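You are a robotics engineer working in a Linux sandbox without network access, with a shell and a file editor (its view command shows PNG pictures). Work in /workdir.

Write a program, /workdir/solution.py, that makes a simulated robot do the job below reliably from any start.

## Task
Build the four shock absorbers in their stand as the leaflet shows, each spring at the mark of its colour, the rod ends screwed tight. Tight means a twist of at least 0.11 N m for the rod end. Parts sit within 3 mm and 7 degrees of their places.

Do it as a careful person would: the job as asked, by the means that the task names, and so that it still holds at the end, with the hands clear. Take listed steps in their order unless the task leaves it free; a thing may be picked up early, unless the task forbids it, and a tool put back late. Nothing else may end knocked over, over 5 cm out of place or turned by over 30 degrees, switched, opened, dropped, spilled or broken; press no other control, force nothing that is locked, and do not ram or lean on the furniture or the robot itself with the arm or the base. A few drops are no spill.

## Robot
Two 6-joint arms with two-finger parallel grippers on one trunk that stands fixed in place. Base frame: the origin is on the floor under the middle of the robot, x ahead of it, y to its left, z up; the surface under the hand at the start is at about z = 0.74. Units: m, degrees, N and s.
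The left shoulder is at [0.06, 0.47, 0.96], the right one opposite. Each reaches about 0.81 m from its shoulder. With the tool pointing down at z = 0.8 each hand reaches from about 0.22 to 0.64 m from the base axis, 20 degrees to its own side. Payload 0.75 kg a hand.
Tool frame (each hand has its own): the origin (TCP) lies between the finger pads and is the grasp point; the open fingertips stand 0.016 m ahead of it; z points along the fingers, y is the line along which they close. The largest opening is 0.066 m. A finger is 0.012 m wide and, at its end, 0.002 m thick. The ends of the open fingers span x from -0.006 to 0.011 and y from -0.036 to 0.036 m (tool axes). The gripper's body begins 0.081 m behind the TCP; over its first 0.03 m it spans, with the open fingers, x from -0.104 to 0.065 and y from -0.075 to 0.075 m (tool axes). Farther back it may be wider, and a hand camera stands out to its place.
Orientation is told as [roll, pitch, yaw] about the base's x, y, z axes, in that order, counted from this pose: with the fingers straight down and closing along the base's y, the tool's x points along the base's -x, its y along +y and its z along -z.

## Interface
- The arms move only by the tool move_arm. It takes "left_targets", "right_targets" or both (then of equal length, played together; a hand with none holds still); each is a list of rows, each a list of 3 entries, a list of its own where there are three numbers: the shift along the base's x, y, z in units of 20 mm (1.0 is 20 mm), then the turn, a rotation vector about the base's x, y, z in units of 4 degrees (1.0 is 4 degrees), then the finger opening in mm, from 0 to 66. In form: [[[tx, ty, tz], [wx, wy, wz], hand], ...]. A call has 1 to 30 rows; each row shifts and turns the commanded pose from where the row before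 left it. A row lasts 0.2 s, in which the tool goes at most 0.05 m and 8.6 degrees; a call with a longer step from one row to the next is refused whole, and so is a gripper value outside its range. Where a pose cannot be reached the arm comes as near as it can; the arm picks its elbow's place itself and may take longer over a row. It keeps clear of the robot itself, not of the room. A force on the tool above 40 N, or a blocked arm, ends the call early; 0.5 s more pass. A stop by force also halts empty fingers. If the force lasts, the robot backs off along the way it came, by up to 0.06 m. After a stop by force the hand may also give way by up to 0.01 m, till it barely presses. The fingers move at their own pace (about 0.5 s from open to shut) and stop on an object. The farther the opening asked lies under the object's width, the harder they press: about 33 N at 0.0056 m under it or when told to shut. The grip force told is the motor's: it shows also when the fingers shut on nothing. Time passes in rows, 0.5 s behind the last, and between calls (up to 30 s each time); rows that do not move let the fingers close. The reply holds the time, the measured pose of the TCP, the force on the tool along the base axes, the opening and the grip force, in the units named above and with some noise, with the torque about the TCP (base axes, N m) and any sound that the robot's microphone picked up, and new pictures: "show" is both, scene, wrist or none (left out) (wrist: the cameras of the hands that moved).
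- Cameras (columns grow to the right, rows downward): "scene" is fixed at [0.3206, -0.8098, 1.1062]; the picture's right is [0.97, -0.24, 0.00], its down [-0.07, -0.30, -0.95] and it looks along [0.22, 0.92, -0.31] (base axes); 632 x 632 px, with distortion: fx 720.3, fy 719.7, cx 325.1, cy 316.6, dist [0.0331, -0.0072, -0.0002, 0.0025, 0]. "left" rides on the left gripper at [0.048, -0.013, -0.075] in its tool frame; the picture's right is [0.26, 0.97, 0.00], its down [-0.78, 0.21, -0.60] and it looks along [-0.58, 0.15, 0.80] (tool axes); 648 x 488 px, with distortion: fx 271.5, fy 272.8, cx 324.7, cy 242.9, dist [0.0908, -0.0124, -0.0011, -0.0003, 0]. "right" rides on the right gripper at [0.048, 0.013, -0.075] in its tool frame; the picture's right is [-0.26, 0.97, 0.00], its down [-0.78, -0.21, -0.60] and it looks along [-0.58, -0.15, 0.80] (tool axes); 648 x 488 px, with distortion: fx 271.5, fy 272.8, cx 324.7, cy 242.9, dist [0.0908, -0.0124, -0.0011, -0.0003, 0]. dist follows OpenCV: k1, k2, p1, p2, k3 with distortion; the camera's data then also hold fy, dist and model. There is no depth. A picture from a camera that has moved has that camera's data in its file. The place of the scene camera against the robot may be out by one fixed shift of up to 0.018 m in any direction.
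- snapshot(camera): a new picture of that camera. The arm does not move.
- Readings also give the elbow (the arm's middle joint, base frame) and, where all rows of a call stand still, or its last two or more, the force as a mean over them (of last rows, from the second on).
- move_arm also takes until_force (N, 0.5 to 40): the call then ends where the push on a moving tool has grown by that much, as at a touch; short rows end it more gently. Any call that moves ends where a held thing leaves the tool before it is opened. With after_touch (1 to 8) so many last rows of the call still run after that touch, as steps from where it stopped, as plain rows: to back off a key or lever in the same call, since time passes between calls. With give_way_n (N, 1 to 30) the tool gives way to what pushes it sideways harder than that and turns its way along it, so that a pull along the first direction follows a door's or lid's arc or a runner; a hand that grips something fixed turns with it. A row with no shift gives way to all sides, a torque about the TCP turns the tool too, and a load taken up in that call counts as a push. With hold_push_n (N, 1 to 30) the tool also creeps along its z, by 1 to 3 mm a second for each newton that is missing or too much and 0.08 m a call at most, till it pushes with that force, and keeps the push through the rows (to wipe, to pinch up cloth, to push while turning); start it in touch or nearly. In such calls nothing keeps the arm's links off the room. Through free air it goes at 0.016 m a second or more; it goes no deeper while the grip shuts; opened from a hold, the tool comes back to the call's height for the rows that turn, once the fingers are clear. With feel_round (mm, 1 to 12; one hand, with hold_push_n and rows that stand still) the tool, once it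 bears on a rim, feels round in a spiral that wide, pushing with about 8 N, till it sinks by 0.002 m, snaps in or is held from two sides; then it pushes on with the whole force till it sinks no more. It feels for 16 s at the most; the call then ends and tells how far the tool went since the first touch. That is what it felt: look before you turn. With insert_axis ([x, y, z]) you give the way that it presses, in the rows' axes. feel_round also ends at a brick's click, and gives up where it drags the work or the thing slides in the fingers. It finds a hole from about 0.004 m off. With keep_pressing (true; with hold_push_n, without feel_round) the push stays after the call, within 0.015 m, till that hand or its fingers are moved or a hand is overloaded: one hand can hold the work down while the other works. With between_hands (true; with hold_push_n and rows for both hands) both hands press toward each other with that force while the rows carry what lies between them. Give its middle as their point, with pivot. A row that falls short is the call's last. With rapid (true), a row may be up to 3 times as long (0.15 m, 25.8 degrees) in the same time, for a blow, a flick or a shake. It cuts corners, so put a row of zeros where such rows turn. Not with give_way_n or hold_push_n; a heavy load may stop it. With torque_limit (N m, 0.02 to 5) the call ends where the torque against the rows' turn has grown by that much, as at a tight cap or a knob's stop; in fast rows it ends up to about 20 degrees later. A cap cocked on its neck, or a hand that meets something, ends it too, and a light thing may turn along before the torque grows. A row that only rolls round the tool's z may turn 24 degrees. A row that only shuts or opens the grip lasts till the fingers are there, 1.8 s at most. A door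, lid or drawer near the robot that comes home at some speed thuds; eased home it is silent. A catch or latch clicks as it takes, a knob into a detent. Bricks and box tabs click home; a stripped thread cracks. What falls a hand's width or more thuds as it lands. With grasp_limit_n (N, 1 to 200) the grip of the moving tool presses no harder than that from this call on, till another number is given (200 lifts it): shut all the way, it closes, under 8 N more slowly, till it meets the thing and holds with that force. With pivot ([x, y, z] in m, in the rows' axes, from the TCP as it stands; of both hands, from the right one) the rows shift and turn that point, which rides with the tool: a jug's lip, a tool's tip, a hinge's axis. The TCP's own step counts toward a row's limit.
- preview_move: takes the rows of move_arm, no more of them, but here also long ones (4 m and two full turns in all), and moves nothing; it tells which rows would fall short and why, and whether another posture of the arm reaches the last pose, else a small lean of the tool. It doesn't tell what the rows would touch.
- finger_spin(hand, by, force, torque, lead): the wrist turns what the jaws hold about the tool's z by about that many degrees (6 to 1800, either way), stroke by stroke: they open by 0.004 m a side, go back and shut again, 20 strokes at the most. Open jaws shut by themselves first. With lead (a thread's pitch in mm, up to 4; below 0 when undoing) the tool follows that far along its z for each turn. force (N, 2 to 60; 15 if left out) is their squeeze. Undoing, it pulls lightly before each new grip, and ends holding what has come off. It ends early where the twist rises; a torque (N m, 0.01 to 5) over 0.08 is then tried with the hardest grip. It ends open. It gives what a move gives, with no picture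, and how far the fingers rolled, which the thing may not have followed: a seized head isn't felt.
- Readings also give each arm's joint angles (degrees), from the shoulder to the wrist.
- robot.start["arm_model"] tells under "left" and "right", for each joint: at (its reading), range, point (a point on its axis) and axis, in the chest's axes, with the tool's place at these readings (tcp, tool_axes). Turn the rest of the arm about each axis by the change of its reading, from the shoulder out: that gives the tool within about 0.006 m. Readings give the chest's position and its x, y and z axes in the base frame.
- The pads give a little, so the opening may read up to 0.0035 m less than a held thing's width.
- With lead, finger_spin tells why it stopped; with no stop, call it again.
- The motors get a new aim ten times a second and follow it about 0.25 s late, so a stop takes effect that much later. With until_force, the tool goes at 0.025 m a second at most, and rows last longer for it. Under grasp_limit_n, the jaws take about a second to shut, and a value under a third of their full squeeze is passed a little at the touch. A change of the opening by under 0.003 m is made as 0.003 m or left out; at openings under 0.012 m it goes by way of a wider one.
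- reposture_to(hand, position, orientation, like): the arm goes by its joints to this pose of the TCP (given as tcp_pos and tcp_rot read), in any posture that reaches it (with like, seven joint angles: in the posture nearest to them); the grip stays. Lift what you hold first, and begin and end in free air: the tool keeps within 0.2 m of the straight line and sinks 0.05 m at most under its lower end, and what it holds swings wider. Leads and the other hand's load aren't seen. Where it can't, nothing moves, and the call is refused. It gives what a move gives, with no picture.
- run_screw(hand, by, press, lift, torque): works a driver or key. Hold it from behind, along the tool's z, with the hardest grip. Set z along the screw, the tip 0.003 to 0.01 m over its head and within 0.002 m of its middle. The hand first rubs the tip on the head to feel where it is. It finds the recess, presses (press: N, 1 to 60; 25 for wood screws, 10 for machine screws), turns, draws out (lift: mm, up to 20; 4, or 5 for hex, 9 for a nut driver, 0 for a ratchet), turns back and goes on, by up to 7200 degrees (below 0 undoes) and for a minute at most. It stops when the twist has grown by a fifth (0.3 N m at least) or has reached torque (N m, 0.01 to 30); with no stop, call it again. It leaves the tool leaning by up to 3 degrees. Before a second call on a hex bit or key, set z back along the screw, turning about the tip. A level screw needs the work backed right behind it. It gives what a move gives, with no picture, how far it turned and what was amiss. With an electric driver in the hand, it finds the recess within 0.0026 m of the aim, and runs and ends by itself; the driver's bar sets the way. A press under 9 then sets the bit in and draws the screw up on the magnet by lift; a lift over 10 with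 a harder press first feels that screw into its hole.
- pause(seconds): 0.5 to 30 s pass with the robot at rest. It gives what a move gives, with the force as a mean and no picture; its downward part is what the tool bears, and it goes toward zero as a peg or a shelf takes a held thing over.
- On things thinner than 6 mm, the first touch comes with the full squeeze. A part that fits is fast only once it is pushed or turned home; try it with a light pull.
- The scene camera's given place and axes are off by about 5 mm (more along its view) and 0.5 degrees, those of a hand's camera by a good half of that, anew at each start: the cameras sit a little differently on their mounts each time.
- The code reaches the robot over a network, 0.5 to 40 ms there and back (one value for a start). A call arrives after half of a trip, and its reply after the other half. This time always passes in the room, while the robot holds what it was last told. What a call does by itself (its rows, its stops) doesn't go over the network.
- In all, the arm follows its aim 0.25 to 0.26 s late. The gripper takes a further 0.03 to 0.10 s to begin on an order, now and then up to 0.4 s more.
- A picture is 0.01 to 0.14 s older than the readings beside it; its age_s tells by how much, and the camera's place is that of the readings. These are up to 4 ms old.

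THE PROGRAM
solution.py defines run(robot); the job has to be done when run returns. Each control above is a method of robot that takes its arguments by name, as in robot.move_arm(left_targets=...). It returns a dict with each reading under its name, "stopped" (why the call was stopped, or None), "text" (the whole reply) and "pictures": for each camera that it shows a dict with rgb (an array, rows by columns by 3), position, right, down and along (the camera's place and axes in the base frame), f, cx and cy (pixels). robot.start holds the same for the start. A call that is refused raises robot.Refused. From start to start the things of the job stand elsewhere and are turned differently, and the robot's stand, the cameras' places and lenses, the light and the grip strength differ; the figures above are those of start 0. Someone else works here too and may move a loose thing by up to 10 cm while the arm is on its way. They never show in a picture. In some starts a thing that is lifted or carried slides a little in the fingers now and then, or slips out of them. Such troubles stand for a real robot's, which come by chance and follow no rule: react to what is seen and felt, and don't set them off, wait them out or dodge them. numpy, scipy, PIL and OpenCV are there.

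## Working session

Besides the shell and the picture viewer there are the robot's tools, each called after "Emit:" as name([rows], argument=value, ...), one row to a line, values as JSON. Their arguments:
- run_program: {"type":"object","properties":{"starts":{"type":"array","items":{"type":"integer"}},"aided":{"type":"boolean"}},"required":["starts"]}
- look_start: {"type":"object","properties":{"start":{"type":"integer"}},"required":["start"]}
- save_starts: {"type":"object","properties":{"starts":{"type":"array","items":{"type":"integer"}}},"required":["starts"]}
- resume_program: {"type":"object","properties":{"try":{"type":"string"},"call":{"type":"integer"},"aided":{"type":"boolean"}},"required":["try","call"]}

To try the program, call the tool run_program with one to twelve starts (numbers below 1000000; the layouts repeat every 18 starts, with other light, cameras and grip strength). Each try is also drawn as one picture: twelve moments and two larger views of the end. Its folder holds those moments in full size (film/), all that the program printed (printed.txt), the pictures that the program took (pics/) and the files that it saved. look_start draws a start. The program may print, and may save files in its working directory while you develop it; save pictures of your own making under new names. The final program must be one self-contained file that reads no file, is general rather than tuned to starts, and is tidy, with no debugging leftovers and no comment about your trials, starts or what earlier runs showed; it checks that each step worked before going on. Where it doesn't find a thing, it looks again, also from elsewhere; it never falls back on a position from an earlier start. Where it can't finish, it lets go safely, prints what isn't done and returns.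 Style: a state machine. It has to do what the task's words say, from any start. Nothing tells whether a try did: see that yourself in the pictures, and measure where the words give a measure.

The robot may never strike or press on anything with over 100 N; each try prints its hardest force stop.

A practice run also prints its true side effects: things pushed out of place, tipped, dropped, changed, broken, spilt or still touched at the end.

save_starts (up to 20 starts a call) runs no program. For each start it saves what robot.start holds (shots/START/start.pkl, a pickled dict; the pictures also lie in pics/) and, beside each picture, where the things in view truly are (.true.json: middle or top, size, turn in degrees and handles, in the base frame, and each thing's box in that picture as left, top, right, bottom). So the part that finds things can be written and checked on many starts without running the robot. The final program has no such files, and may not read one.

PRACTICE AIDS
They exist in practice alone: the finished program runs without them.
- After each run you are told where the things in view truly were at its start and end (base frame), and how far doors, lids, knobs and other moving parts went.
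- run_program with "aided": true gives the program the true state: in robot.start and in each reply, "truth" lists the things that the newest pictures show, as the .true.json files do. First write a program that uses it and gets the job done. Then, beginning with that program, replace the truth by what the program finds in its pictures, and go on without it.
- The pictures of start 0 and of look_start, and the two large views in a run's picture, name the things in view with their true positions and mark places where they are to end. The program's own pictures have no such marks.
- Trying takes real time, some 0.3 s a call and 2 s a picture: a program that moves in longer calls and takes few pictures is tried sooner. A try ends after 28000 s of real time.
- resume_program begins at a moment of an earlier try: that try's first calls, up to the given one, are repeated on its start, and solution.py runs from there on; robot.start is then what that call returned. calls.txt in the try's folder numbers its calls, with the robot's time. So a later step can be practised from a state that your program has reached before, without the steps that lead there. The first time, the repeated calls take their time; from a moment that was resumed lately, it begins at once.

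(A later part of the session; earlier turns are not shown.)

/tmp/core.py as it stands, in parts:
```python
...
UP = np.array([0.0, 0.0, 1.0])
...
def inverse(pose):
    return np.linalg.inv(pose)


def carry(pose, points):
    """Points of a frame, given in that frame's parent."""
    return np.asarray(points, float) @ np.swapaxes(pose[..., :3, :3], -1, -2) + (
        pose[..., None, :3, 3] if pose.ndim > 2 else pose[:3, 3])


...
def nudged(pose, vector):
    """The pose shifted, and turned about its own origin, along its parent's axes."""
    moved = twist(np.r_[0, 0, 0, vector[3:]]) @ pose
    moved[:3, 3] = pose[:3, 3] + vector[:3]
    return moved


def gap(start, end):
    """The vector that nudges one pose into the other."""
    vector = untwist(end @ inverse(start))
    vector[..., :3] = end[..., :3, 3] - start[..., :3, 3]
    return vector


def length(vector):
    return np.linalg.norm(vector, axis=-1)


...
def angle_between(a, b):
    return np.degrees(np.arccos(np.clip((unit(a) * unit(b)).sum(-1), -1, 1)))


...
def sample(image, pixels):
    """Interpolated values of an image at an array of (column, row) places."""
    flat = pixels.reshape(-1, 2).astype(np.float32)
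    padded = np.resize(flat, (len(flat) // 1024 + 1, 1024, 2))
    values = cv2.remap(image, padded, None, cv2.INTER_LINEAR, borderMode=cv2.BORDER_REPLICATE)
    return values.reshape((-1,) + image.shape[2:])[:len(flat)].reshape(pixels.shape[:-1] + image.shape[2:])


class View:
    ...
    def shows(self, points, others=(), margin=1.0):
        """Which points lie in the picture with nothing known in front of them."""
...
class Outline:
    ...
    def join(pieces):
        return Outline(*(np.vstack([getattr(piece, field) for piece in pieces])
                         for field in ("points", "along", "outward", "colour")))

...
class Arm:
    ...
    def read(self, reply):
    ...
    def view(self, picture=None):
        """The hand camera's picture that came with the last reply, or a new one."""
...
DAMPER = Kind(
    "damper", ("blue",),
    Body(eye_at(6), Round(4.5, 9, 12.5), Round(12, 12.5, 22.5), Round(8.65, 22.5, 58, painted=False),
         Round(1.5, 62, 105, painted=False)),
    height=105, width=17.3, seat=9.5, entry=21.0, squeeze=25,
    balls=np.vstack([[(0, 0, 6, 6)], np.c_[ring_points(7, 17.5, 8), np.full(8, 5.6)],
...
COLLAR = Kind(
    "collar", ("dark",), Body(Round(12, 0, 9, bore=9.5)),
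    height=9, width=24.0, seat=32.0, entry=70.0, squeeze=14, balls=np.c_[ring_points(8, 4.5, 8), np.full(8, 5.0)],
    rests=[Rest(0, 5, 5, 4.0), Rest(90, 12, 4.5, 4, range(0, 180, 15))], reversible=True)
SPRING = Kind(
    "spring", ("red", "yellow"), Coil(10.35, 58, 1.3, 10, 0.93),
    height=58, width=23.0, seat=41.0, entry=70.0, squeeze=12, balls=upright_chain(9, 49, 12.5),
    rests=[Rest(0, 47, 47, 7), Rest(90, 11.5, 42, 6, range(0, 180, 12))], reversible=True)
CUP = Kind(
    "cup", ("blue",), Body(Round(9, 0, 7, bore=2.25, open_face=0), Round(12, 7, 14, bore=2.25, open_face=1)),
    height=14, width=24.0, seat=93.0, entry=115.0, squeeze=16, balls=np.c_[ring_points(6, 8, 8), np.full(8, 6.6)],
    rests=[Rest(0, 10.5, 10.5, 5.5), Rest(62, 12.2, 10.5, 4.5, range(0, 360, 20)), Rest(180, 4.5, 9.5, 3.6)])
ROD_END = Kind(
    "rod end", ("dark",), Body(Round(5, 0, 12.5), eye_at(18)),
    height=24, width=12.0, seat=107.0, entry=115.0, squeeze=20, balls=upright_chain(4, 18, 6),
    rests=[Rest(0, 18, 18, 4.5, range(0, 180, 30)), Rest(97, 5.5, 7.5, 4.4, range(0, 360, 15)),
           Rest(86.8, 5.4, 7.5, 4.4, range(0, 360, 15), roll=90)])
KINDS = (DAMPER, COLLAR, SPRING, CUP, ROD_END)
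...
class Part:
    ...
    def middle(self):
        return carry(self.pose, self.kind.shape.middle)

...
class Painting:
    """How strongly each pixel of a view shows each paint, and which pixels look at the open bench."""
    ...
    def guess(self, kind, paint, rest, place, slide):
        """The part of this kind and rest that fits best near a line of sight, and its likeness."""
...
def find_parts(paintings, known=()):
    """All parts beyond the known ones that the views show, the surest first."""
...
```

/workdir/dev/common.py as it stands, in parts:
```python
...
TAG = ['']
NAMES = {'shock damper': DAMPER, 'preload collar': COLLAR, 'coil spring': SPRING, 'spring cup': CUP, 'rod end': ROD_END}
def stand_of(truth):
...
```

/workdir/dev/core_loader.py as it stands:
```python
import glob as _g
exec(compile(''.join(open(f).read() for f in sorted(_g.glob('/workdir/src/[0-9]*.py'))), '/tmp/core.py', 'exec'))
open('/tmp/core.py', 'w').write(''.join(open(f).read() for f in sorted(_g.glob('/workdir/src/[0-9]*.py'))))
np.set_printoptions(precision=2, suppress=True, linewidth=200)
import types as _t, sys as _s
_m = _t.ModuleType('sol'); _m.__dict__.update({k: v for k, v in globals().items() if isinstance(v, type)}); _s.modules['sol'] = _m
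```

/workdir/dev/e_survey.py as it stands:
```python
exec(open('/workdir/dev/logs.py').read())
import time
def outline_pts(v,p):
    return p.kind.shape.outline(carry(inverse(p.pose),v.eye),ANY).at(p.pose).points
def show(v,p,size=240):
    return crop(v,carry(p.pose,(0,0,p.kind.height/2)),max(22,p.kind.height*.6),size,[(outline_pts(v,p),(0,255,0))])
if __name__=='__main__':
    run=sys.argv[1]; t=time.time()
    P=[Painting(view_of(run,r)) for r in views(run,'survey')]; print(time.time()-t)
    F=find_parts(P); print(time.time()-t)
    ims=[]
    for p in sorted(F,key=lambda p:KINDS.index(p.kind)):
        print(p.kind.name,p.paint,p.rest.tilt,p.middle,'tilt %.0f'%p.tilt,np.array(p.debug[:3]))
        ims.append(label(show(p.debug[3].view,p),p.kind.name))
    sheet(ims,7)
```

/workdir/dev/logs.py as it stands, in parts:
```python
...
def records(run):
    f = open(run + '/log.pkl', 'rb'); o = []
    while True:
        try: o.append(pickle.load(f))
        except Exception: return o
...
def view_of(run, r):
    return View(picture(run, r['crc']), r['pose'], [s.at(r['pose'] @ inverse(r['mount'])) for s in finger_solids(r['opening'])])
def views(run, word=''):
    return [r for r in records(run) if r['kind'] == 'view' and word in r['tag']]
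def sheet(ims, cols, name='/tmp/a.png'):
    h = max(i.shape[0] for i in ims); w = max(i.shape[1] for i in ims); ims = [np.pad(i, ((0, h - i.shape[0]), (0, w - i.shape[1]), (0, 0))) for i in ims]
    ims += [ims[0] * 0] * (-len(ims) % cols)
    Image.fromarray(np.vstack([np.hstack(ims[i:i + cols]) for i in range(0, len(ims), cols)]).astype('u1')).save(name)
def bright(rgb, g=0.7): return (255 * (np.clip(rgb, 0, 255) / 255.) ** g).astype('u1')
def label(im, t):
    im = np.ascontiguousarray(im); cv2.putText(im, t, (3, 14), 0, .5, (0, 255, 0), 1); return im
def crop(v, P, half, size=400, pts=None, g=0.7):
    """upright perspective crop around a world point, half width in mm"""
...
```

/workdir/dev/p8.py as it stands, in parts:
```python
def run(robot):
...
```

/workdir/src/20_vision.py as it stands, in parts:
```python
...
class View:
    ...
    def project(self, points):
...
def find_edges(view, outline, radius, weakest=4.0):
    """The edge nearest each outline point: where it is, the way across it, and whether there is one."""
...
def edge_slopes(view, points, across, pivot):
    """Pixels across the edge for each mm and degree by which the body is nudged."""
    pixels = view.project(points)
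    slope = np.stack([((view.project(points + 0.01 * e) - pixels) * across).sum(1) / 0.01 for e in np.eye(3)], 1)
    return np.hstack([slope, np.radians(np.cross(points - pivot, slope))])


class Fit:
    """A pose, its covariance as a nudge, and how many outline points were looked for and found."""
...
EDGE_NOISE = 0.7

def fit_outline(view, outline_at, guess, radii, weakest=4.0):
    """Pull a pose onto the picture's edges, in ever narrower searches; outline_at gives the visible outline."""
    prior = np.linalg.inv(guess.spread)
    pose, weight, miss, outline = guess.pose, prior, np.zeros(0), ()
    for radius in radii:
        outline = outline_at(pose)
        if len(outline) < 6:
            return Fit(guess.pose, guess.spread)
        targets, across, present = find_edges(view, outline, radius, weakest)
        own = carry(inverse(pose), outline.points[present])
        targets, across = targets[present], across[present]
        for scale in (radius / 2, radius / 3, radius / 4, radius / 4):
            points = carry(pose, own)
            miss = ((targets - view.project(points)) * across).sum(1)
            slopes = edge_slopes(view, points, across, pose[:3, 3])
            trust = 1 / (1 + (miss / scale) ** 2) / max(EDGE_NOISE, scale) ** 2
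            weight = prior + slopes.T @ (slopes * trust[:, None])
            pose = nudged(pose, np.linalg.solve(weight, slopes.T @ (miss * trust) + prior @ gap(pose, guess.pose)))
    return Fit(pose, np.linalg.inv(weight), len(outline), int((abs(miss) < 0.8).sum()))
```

```bash
cd /workdir; cat > dev/e_all.py <<'E'
__name__='x'
exec(open('/workdir/dev/e_survey.py').read())
NAMES = {'shock damper': DAMPER, 'preload collar': COLLAR, 'coil spring': SPRING, 'spring cup': CUP, 'rod end': ROD_END}
def truths(run):
    R=records(run); S=[r for r in R if r['kind']=='stand'][0]['S']; V=[r for r in R if r['kind']=='view' and r['tag']=='survey']
    return [(NAMES[t['name']],np.array(t['centre'])*1000-S,t) for t in V[-1]['truth'] if t['name'] in NAMES]
def job(run):
    t=time.time(); P=[Painting(view_of(run,r)) for r in views(run,'survey')]; F=find_parts(P); out=[run[-3:]+' %.0fs'%(time.time()-t)+str([sum(p.kind is k for p in F) for k in KINDS])]; ims=[]; errs=[]; used=set()
    for k,c,t in truths(run):
        L=[p for p in F if p.kind is k]; p=min(L,key=lambda p:length(carry(p.pose,(0,0,k.height/2))-c)); e=carry(p.pose,(0,0,k.height/2))-c
        if length(e)>20:
            out.append('MISS %s %s tilt %s'%(k.name,c.round(),t['tilt']))
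            vs=sorted([q for q in P if q.view.shows(c[None]).all()],key=lambda q:length(q.view.eye-c))
            ims+=[label(crop(q.view,c,45,240),run[-3:]+' miss') for q in vs[:2]]
            continue
        used.add(id(p)); errs.append(length(e))
        if length(e)>6 or abs(p.tilt-t['tilt'])>12: out.append('OFF %s %s %s tilt %.0f/%s'%(k.name,c.round(),e,p.tilt,t['tilt'])); ims.append(label(show(p.debug[3].view,p),run[-3:]+' off'))
    for p in F:
        if p.debug[0]<0.8 or (id(p) not in used and p.kind is not ROD_END):
            out.append('LOW %s %s %s'%(p.kind.name,p.middle.round(),np.array(p.debug[:3]))); ims.append(label(show(p.debug[3].view,p),run[-3:]+' '+p.kind.name))
    out[0]+=' err %.1f max %.1f'%(np.mean(errs),max(errs))
    pickle.dump([(p.kind.name,p.paint,p.pose,p.kind.rests.index(p.rest)) for p in F],open(run+'/found.pkl','wb'))
    return out,ims
runs=[r for r in sorted(glob.glob('/workdir/runs/03[34]_start*')) if len(sys.argv)<2 or r[-3:] in sys.argv[1:]]
import multiprocessing as mp
_m.job=job; job.__module__='sol'
ims=[]
for out,im in mp.Pool(2).imap(job,runs): print(' | '.join(out)); ims+=im
if ims: sheet(ims[:32],8)
E
time python dev/e_all.py
```

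```text
108 9s[4, 4, 4, 4, 4] err 2.4 max 4.6 | OFF cup [-100.   22.    7.] [ 1.12 -2.71  3.56] tilt 51/0 | LOW cup [-99.  19.  11.] [0.73 0.93 0.58] | LOW damper [-36. 230.  16.] [0.73 0.76 0.7 ]
109 9s[4, 4, 4, 4, 5] err 1.6 max 3.2 | MISS damper [  3. 231.  17.] tilt 90 | LOW damper [-35. 234.  13.] [0.72 0.8  0.65] | LOW rod end [170. 375.  -3.] [0.71 0.79 0.7 ]
110 9s[4, 4, 4, 4, 4] err 1.0 max 2.0
111 9s[4, 4, 4, 4, 4] err 1.2 max 3.8 | LOW damper [-39. 135.  17.] [0.79 0.89 0.69]
112 9s[4, 4, 4, 4, 4] err 1.6 max 2.6 | LOW damper [-41. 278.  17.] [0.8  0.87 0.73]
113 9s[4, 4, 4, 4, 4] err 1.9 max 3.8 | LOW cup [-130.  -65.    7.] [0.9  0.85 0.96] | LOW damper [-42. 279.  17.] [0.8  0.87 0.72]
114 9s[4, 4, 4, 4, 4] err 3.4 max 8.0 | OFF cup [ 153. -243.    1.] [-2.18 -4.73 -6.05] tilt 63/62
115 9s[4, 4, 4, 4, 5] err 1.3 max 4.5 | LOW collar [-99. 277.   5.] [0.79 0.76 0.82] | LOW spring [  25. -178.   30.] [0.76 0.98 0.54] | LOW rod end [-31. 290.   6.] [0.71 0.72 0.78]
116 8s[4, 4, 4, 4, 4] err 1.8 max 3.7 | LOW damper [-38. 231.  17.] [0.79 0.72 0.86]
117 8s[4, 4, 3, 4, 4] err 1.6 max 2.4 | MISS spring [  40. -341.    2.] tilt 90 | LOW damper [-37. 231.  16.] [0.78 0.67 0.88]
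118 9s[4, 4, 3, 4, 4] err 1.8 max 3.1 | MISS spring [  60. -157.   29.] tilt 0 | LOW spring [ 103. -142.   29.] [0.77 0.99 0.55]
119 9s[4, 4, 4, 4, 5] err 1.6 max 4.4 | LOW rod end [-109.  310.   -1.] [0.77 0.77 0.77]
120 10s[4, 4, 4, 4, 4] err 1.7 max 3.3 | LOW spring [  57. -159.   29.] [0.8  0.94 0.66] | LOW collar [-116.  278.    5.] [0.7  0.85 0.54]
121 9s[4, 4, 3, 4, 4] err 1.3 max 4.0 | OFF cup [ 90. -76.   7.] [1.7  0.32 3.58] tilt 52/0 | MISS spring [ 175. -242.    2.] tilt 90 | LOW spring [  66. -136.   29.] [0.71 0.94 0.48] | LOW cup [ 91. -76.  11.] [0.7  0.98 0.46]
122 9s[4, 5, 3, 4, 5] err 1.4 max 4.5 | MISS spring [  45. -132.   29.] tilt 0 | LOW cup [-85.  50.   7.] [0.78 0.95 0.61] | LOW collar [ 27. 108.  12.] [0.78 0.83 0.76] | LOW rod end [-38. 287.   6.] [0.7  0.79 0.69]
123 8s[4, 4, 4, 4, 4] err 1.3 max 4.4
124 8s[4, 5, 3, 3, 4] err 1.7 max 2.9 | MISS spring [  56. -201.   29.] tilt 0 | MISS cup [ -55. -419.   -2.] tilt 0 | LOW collar [  50. -200.   12.] [0.71 0.78 0.69]
125 8s[4, 4, 4, 4, 4] err 1.5 max 2.2 | MISS damper [  3. 231.  17.] tilt 90 | LOW damper [-34. 235.  13.] [0.74 0.77 0.7 ]
real	1m20.910s
user	2m37.369s
sys	0m1.040s
```

View /tmp/a.png

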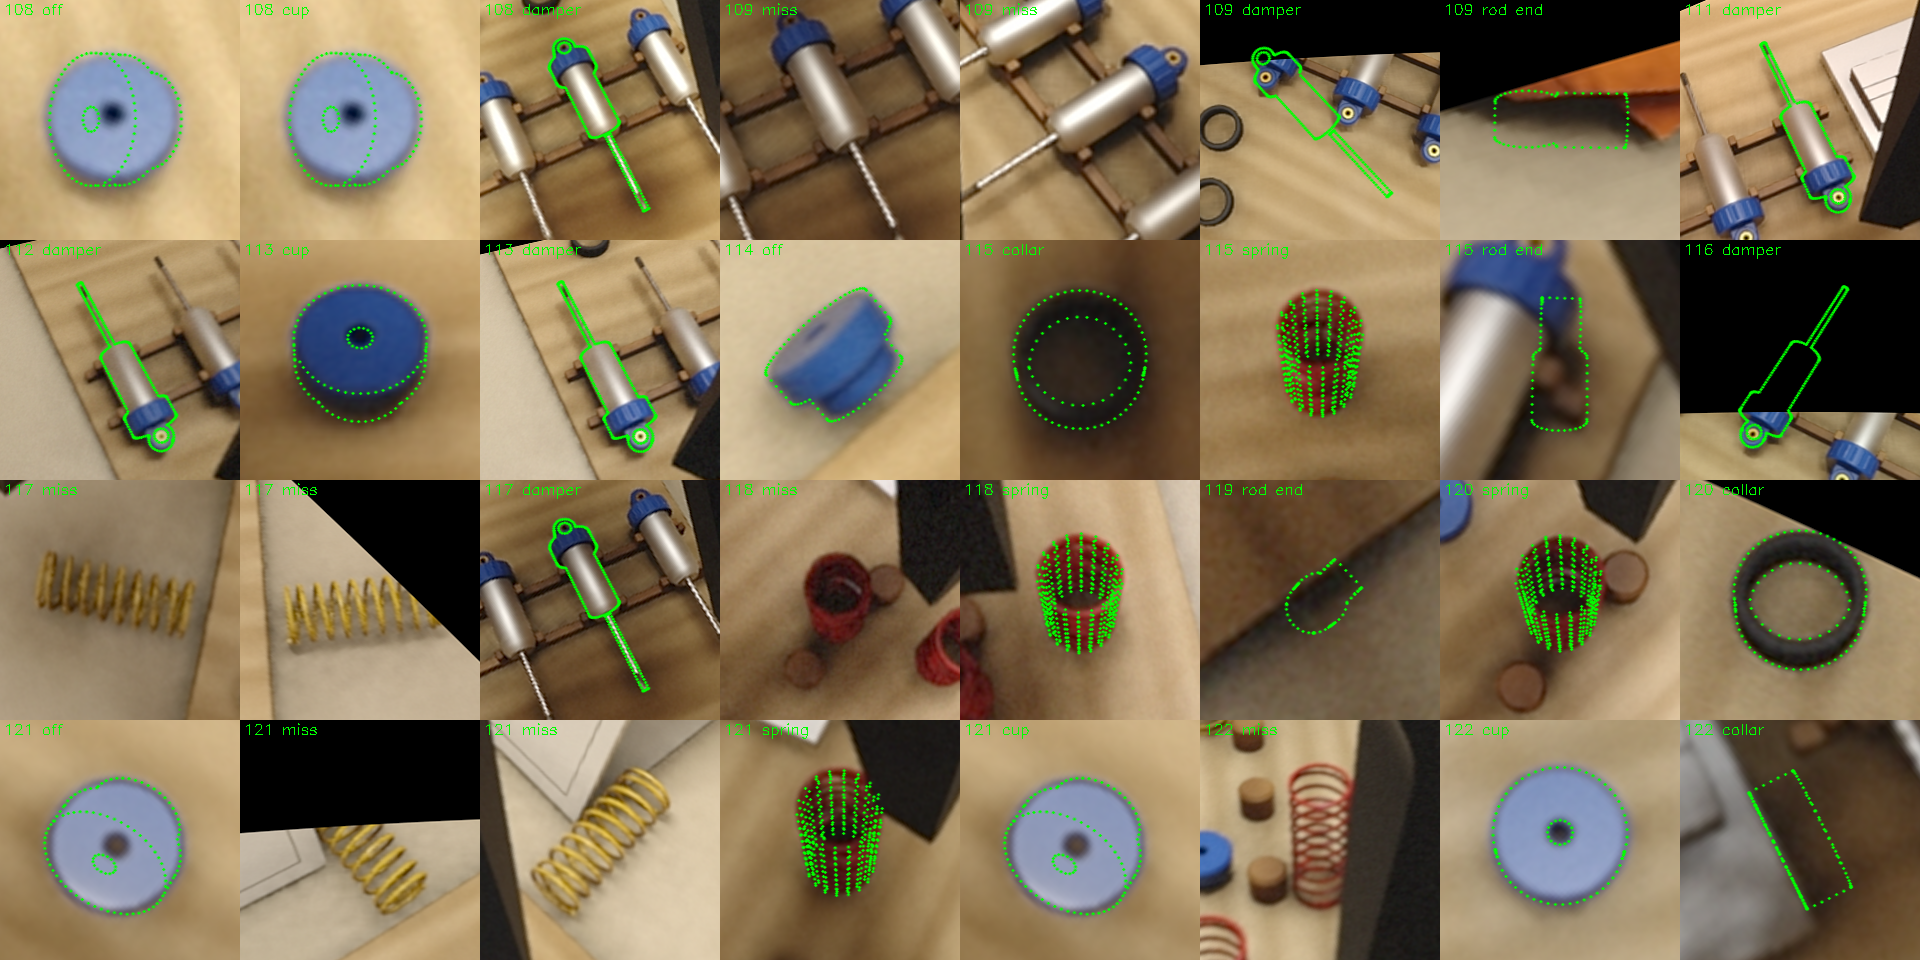

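```bash
cd /workdir; python - <<'E'
s=open('src/20_vision.py').read()
a=s.index('def fit_outline(')
s=s[:a]+'''def fit_outline(view, outline_at, guess, radii, weakest=4.0, swell=0.01):
    """Pull a pose onto the picture's edges, in ever narrower searches; outline_at gives the visible outline.

    Blur may move all edges outward or inward alike, by about swell pixels.
    """
    prior = np.diag(np.full(7, swell ** -2.0))
    prior[:6, :6] = np.linalg.inv(guess.spread)
    pose, growth, weight, miss, outline = guess.pose, 0.0, prior, np.zeros(0), ()
    for radius in radii:
        outline = outline_at(pose)
        if len(outline) < 6:
            return Fit(guess.pose, guess.spread)
        targets, across, present = find_edges(view, outline, radius, weakest)
        own = carry(inverse(pose), outline.points[present])
        targets, across = targets[present], across[present]
        for scale in (radius / 2, radius / 3, radius / 4, radius / 4):
            points = carry(pose, own)
            miss = ((targets - view.project(points)) * across).sum(1) - growth
            slopes = np.c_[edge_slopes(view, points, across, pose[:3, 3]), np.ones(len(points))]
            trust = 1 / (1 + (miss / scale) ** 2) / max(EDGE_NOISE, scale) ** 2
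            weight = prior + slopes.T @ (slopes * trust[:, None])
            step = np.linalg.solve(weight, slopes.T @ (miss * trust) + prior @ np.r_[gap(pose, guess.pose), -growth])
            pose, growth = nudged(pose, step[:6]), growth + step[6]
    return Fit(pose, np.linalg.inv(weight)[:6, :6], len(outline), int((abs(miss) < 0.8).sum()))


'''
open('src/20_vision.py','w').write(s)
E
cat > /tmp/t.py <<'E'
__name__='x'
exec(open('/workdir/dev/e_survey.py').read())
ims=[]
cases=[('034_start117',(40,-341,2)),('034_start118',(60,-157,29)),('034_start121',(175,-242,2)),('034_start122',(45,-132,29)),('034_start124',(56,-201,29)),('034_start124',(-55,-419,0)),('033_start115',(-99,277,5))]
for run,c in cases:
    run='/workdir/runs/'+run; c=np.array(c,float)
    vs=sorted([v for v in (view_of(run,r) for r in views(run,'survey')) if v.shows(c[None]).all()],key=lambda v:length(v.eye-c))
    print(run[-3:],[int(length(v.eye-c)) for v in vs])
    for v in vs[:2]:
        P=Painting(v); ims.append(crop(v,c,45,200)); keep=v.rgb
        v.rgb=255*np.dstack([np.maximum(P.paints['red'],P.paints['yellow']),np.maximum(P.paints['yellow'],P.paints['dark']*.6),np.maximum(P.paints['blue'],P.paints['dark']*.6)])*P.clear[...,None]+30*(1-P.clear[...,None]); ims.append(crop(v,c,45,200,g=1))
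sheet(ims,8)
E
python /tmp/t.py
```

```text
117 [250, 285]
118 [223]
121 [265, 279]
122 [309]
124 [219, 361]
124 [272]
115 [251, 263]
```

View /tmp/a.png

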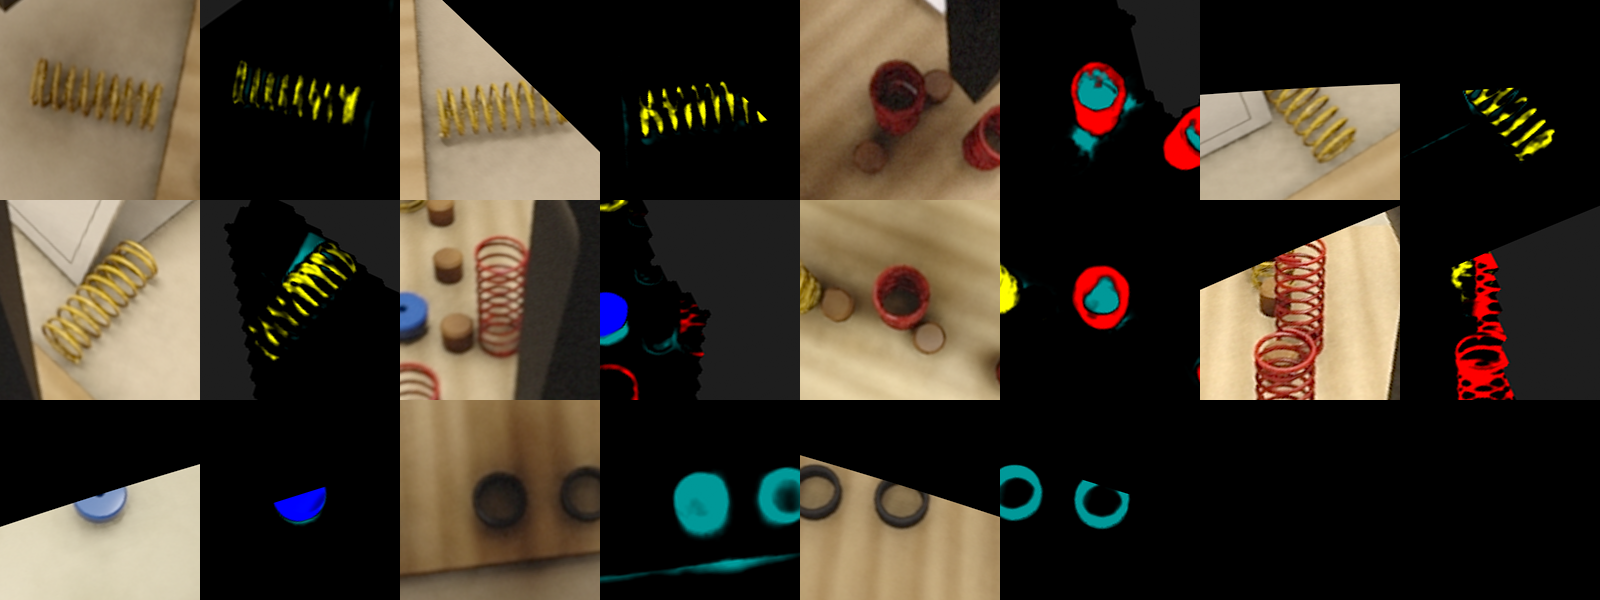

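```bash
cd /workdir; cat > /tmp/t.py <<'E'
exec(open('/workdir/dev/logs.py').read())
ims=[]
xs=np.arange(420,-300,-1.5); ys=np.arange(640,-640,-1.5); G=np.stack(np.meshgrid(xs,ys,[-9.],indexing='ij'),-1)[:,:,0]
for run in ('033_start109','033_start111','034_start119','034_start124'):
    run='/workdir/runs/'+run; best=np.full(G.shape[:2],1e9); im=np.zeros(G.shape,'f4')
    for r in views(run):
        if r['tag']=='start': continue
        v=view_of(run,r); ok=v.shows(G.reshape(-1,3),margin=3).reshape(best.shape)&(((G-v.eye)@v.pose[:3,2])>20); d=np.where(ok,angle_between(v.eye-G,UP),1e9); m=d<best; best[m]=d[m]; im[m]=sample(v.rgb,v.project(G[m]))
    im=bright(im)
    for x in range(-200,401,100): im[int((420-x)/1.5),::4]=(0,255,0)
    for y in range(-600,601,100): im[::4,int((640-y)/1.5)]=(0,255,0)
    ims.append(im)
sheet(ims,2)
E
python /tmp/t.py
```

```text
(no output)
```

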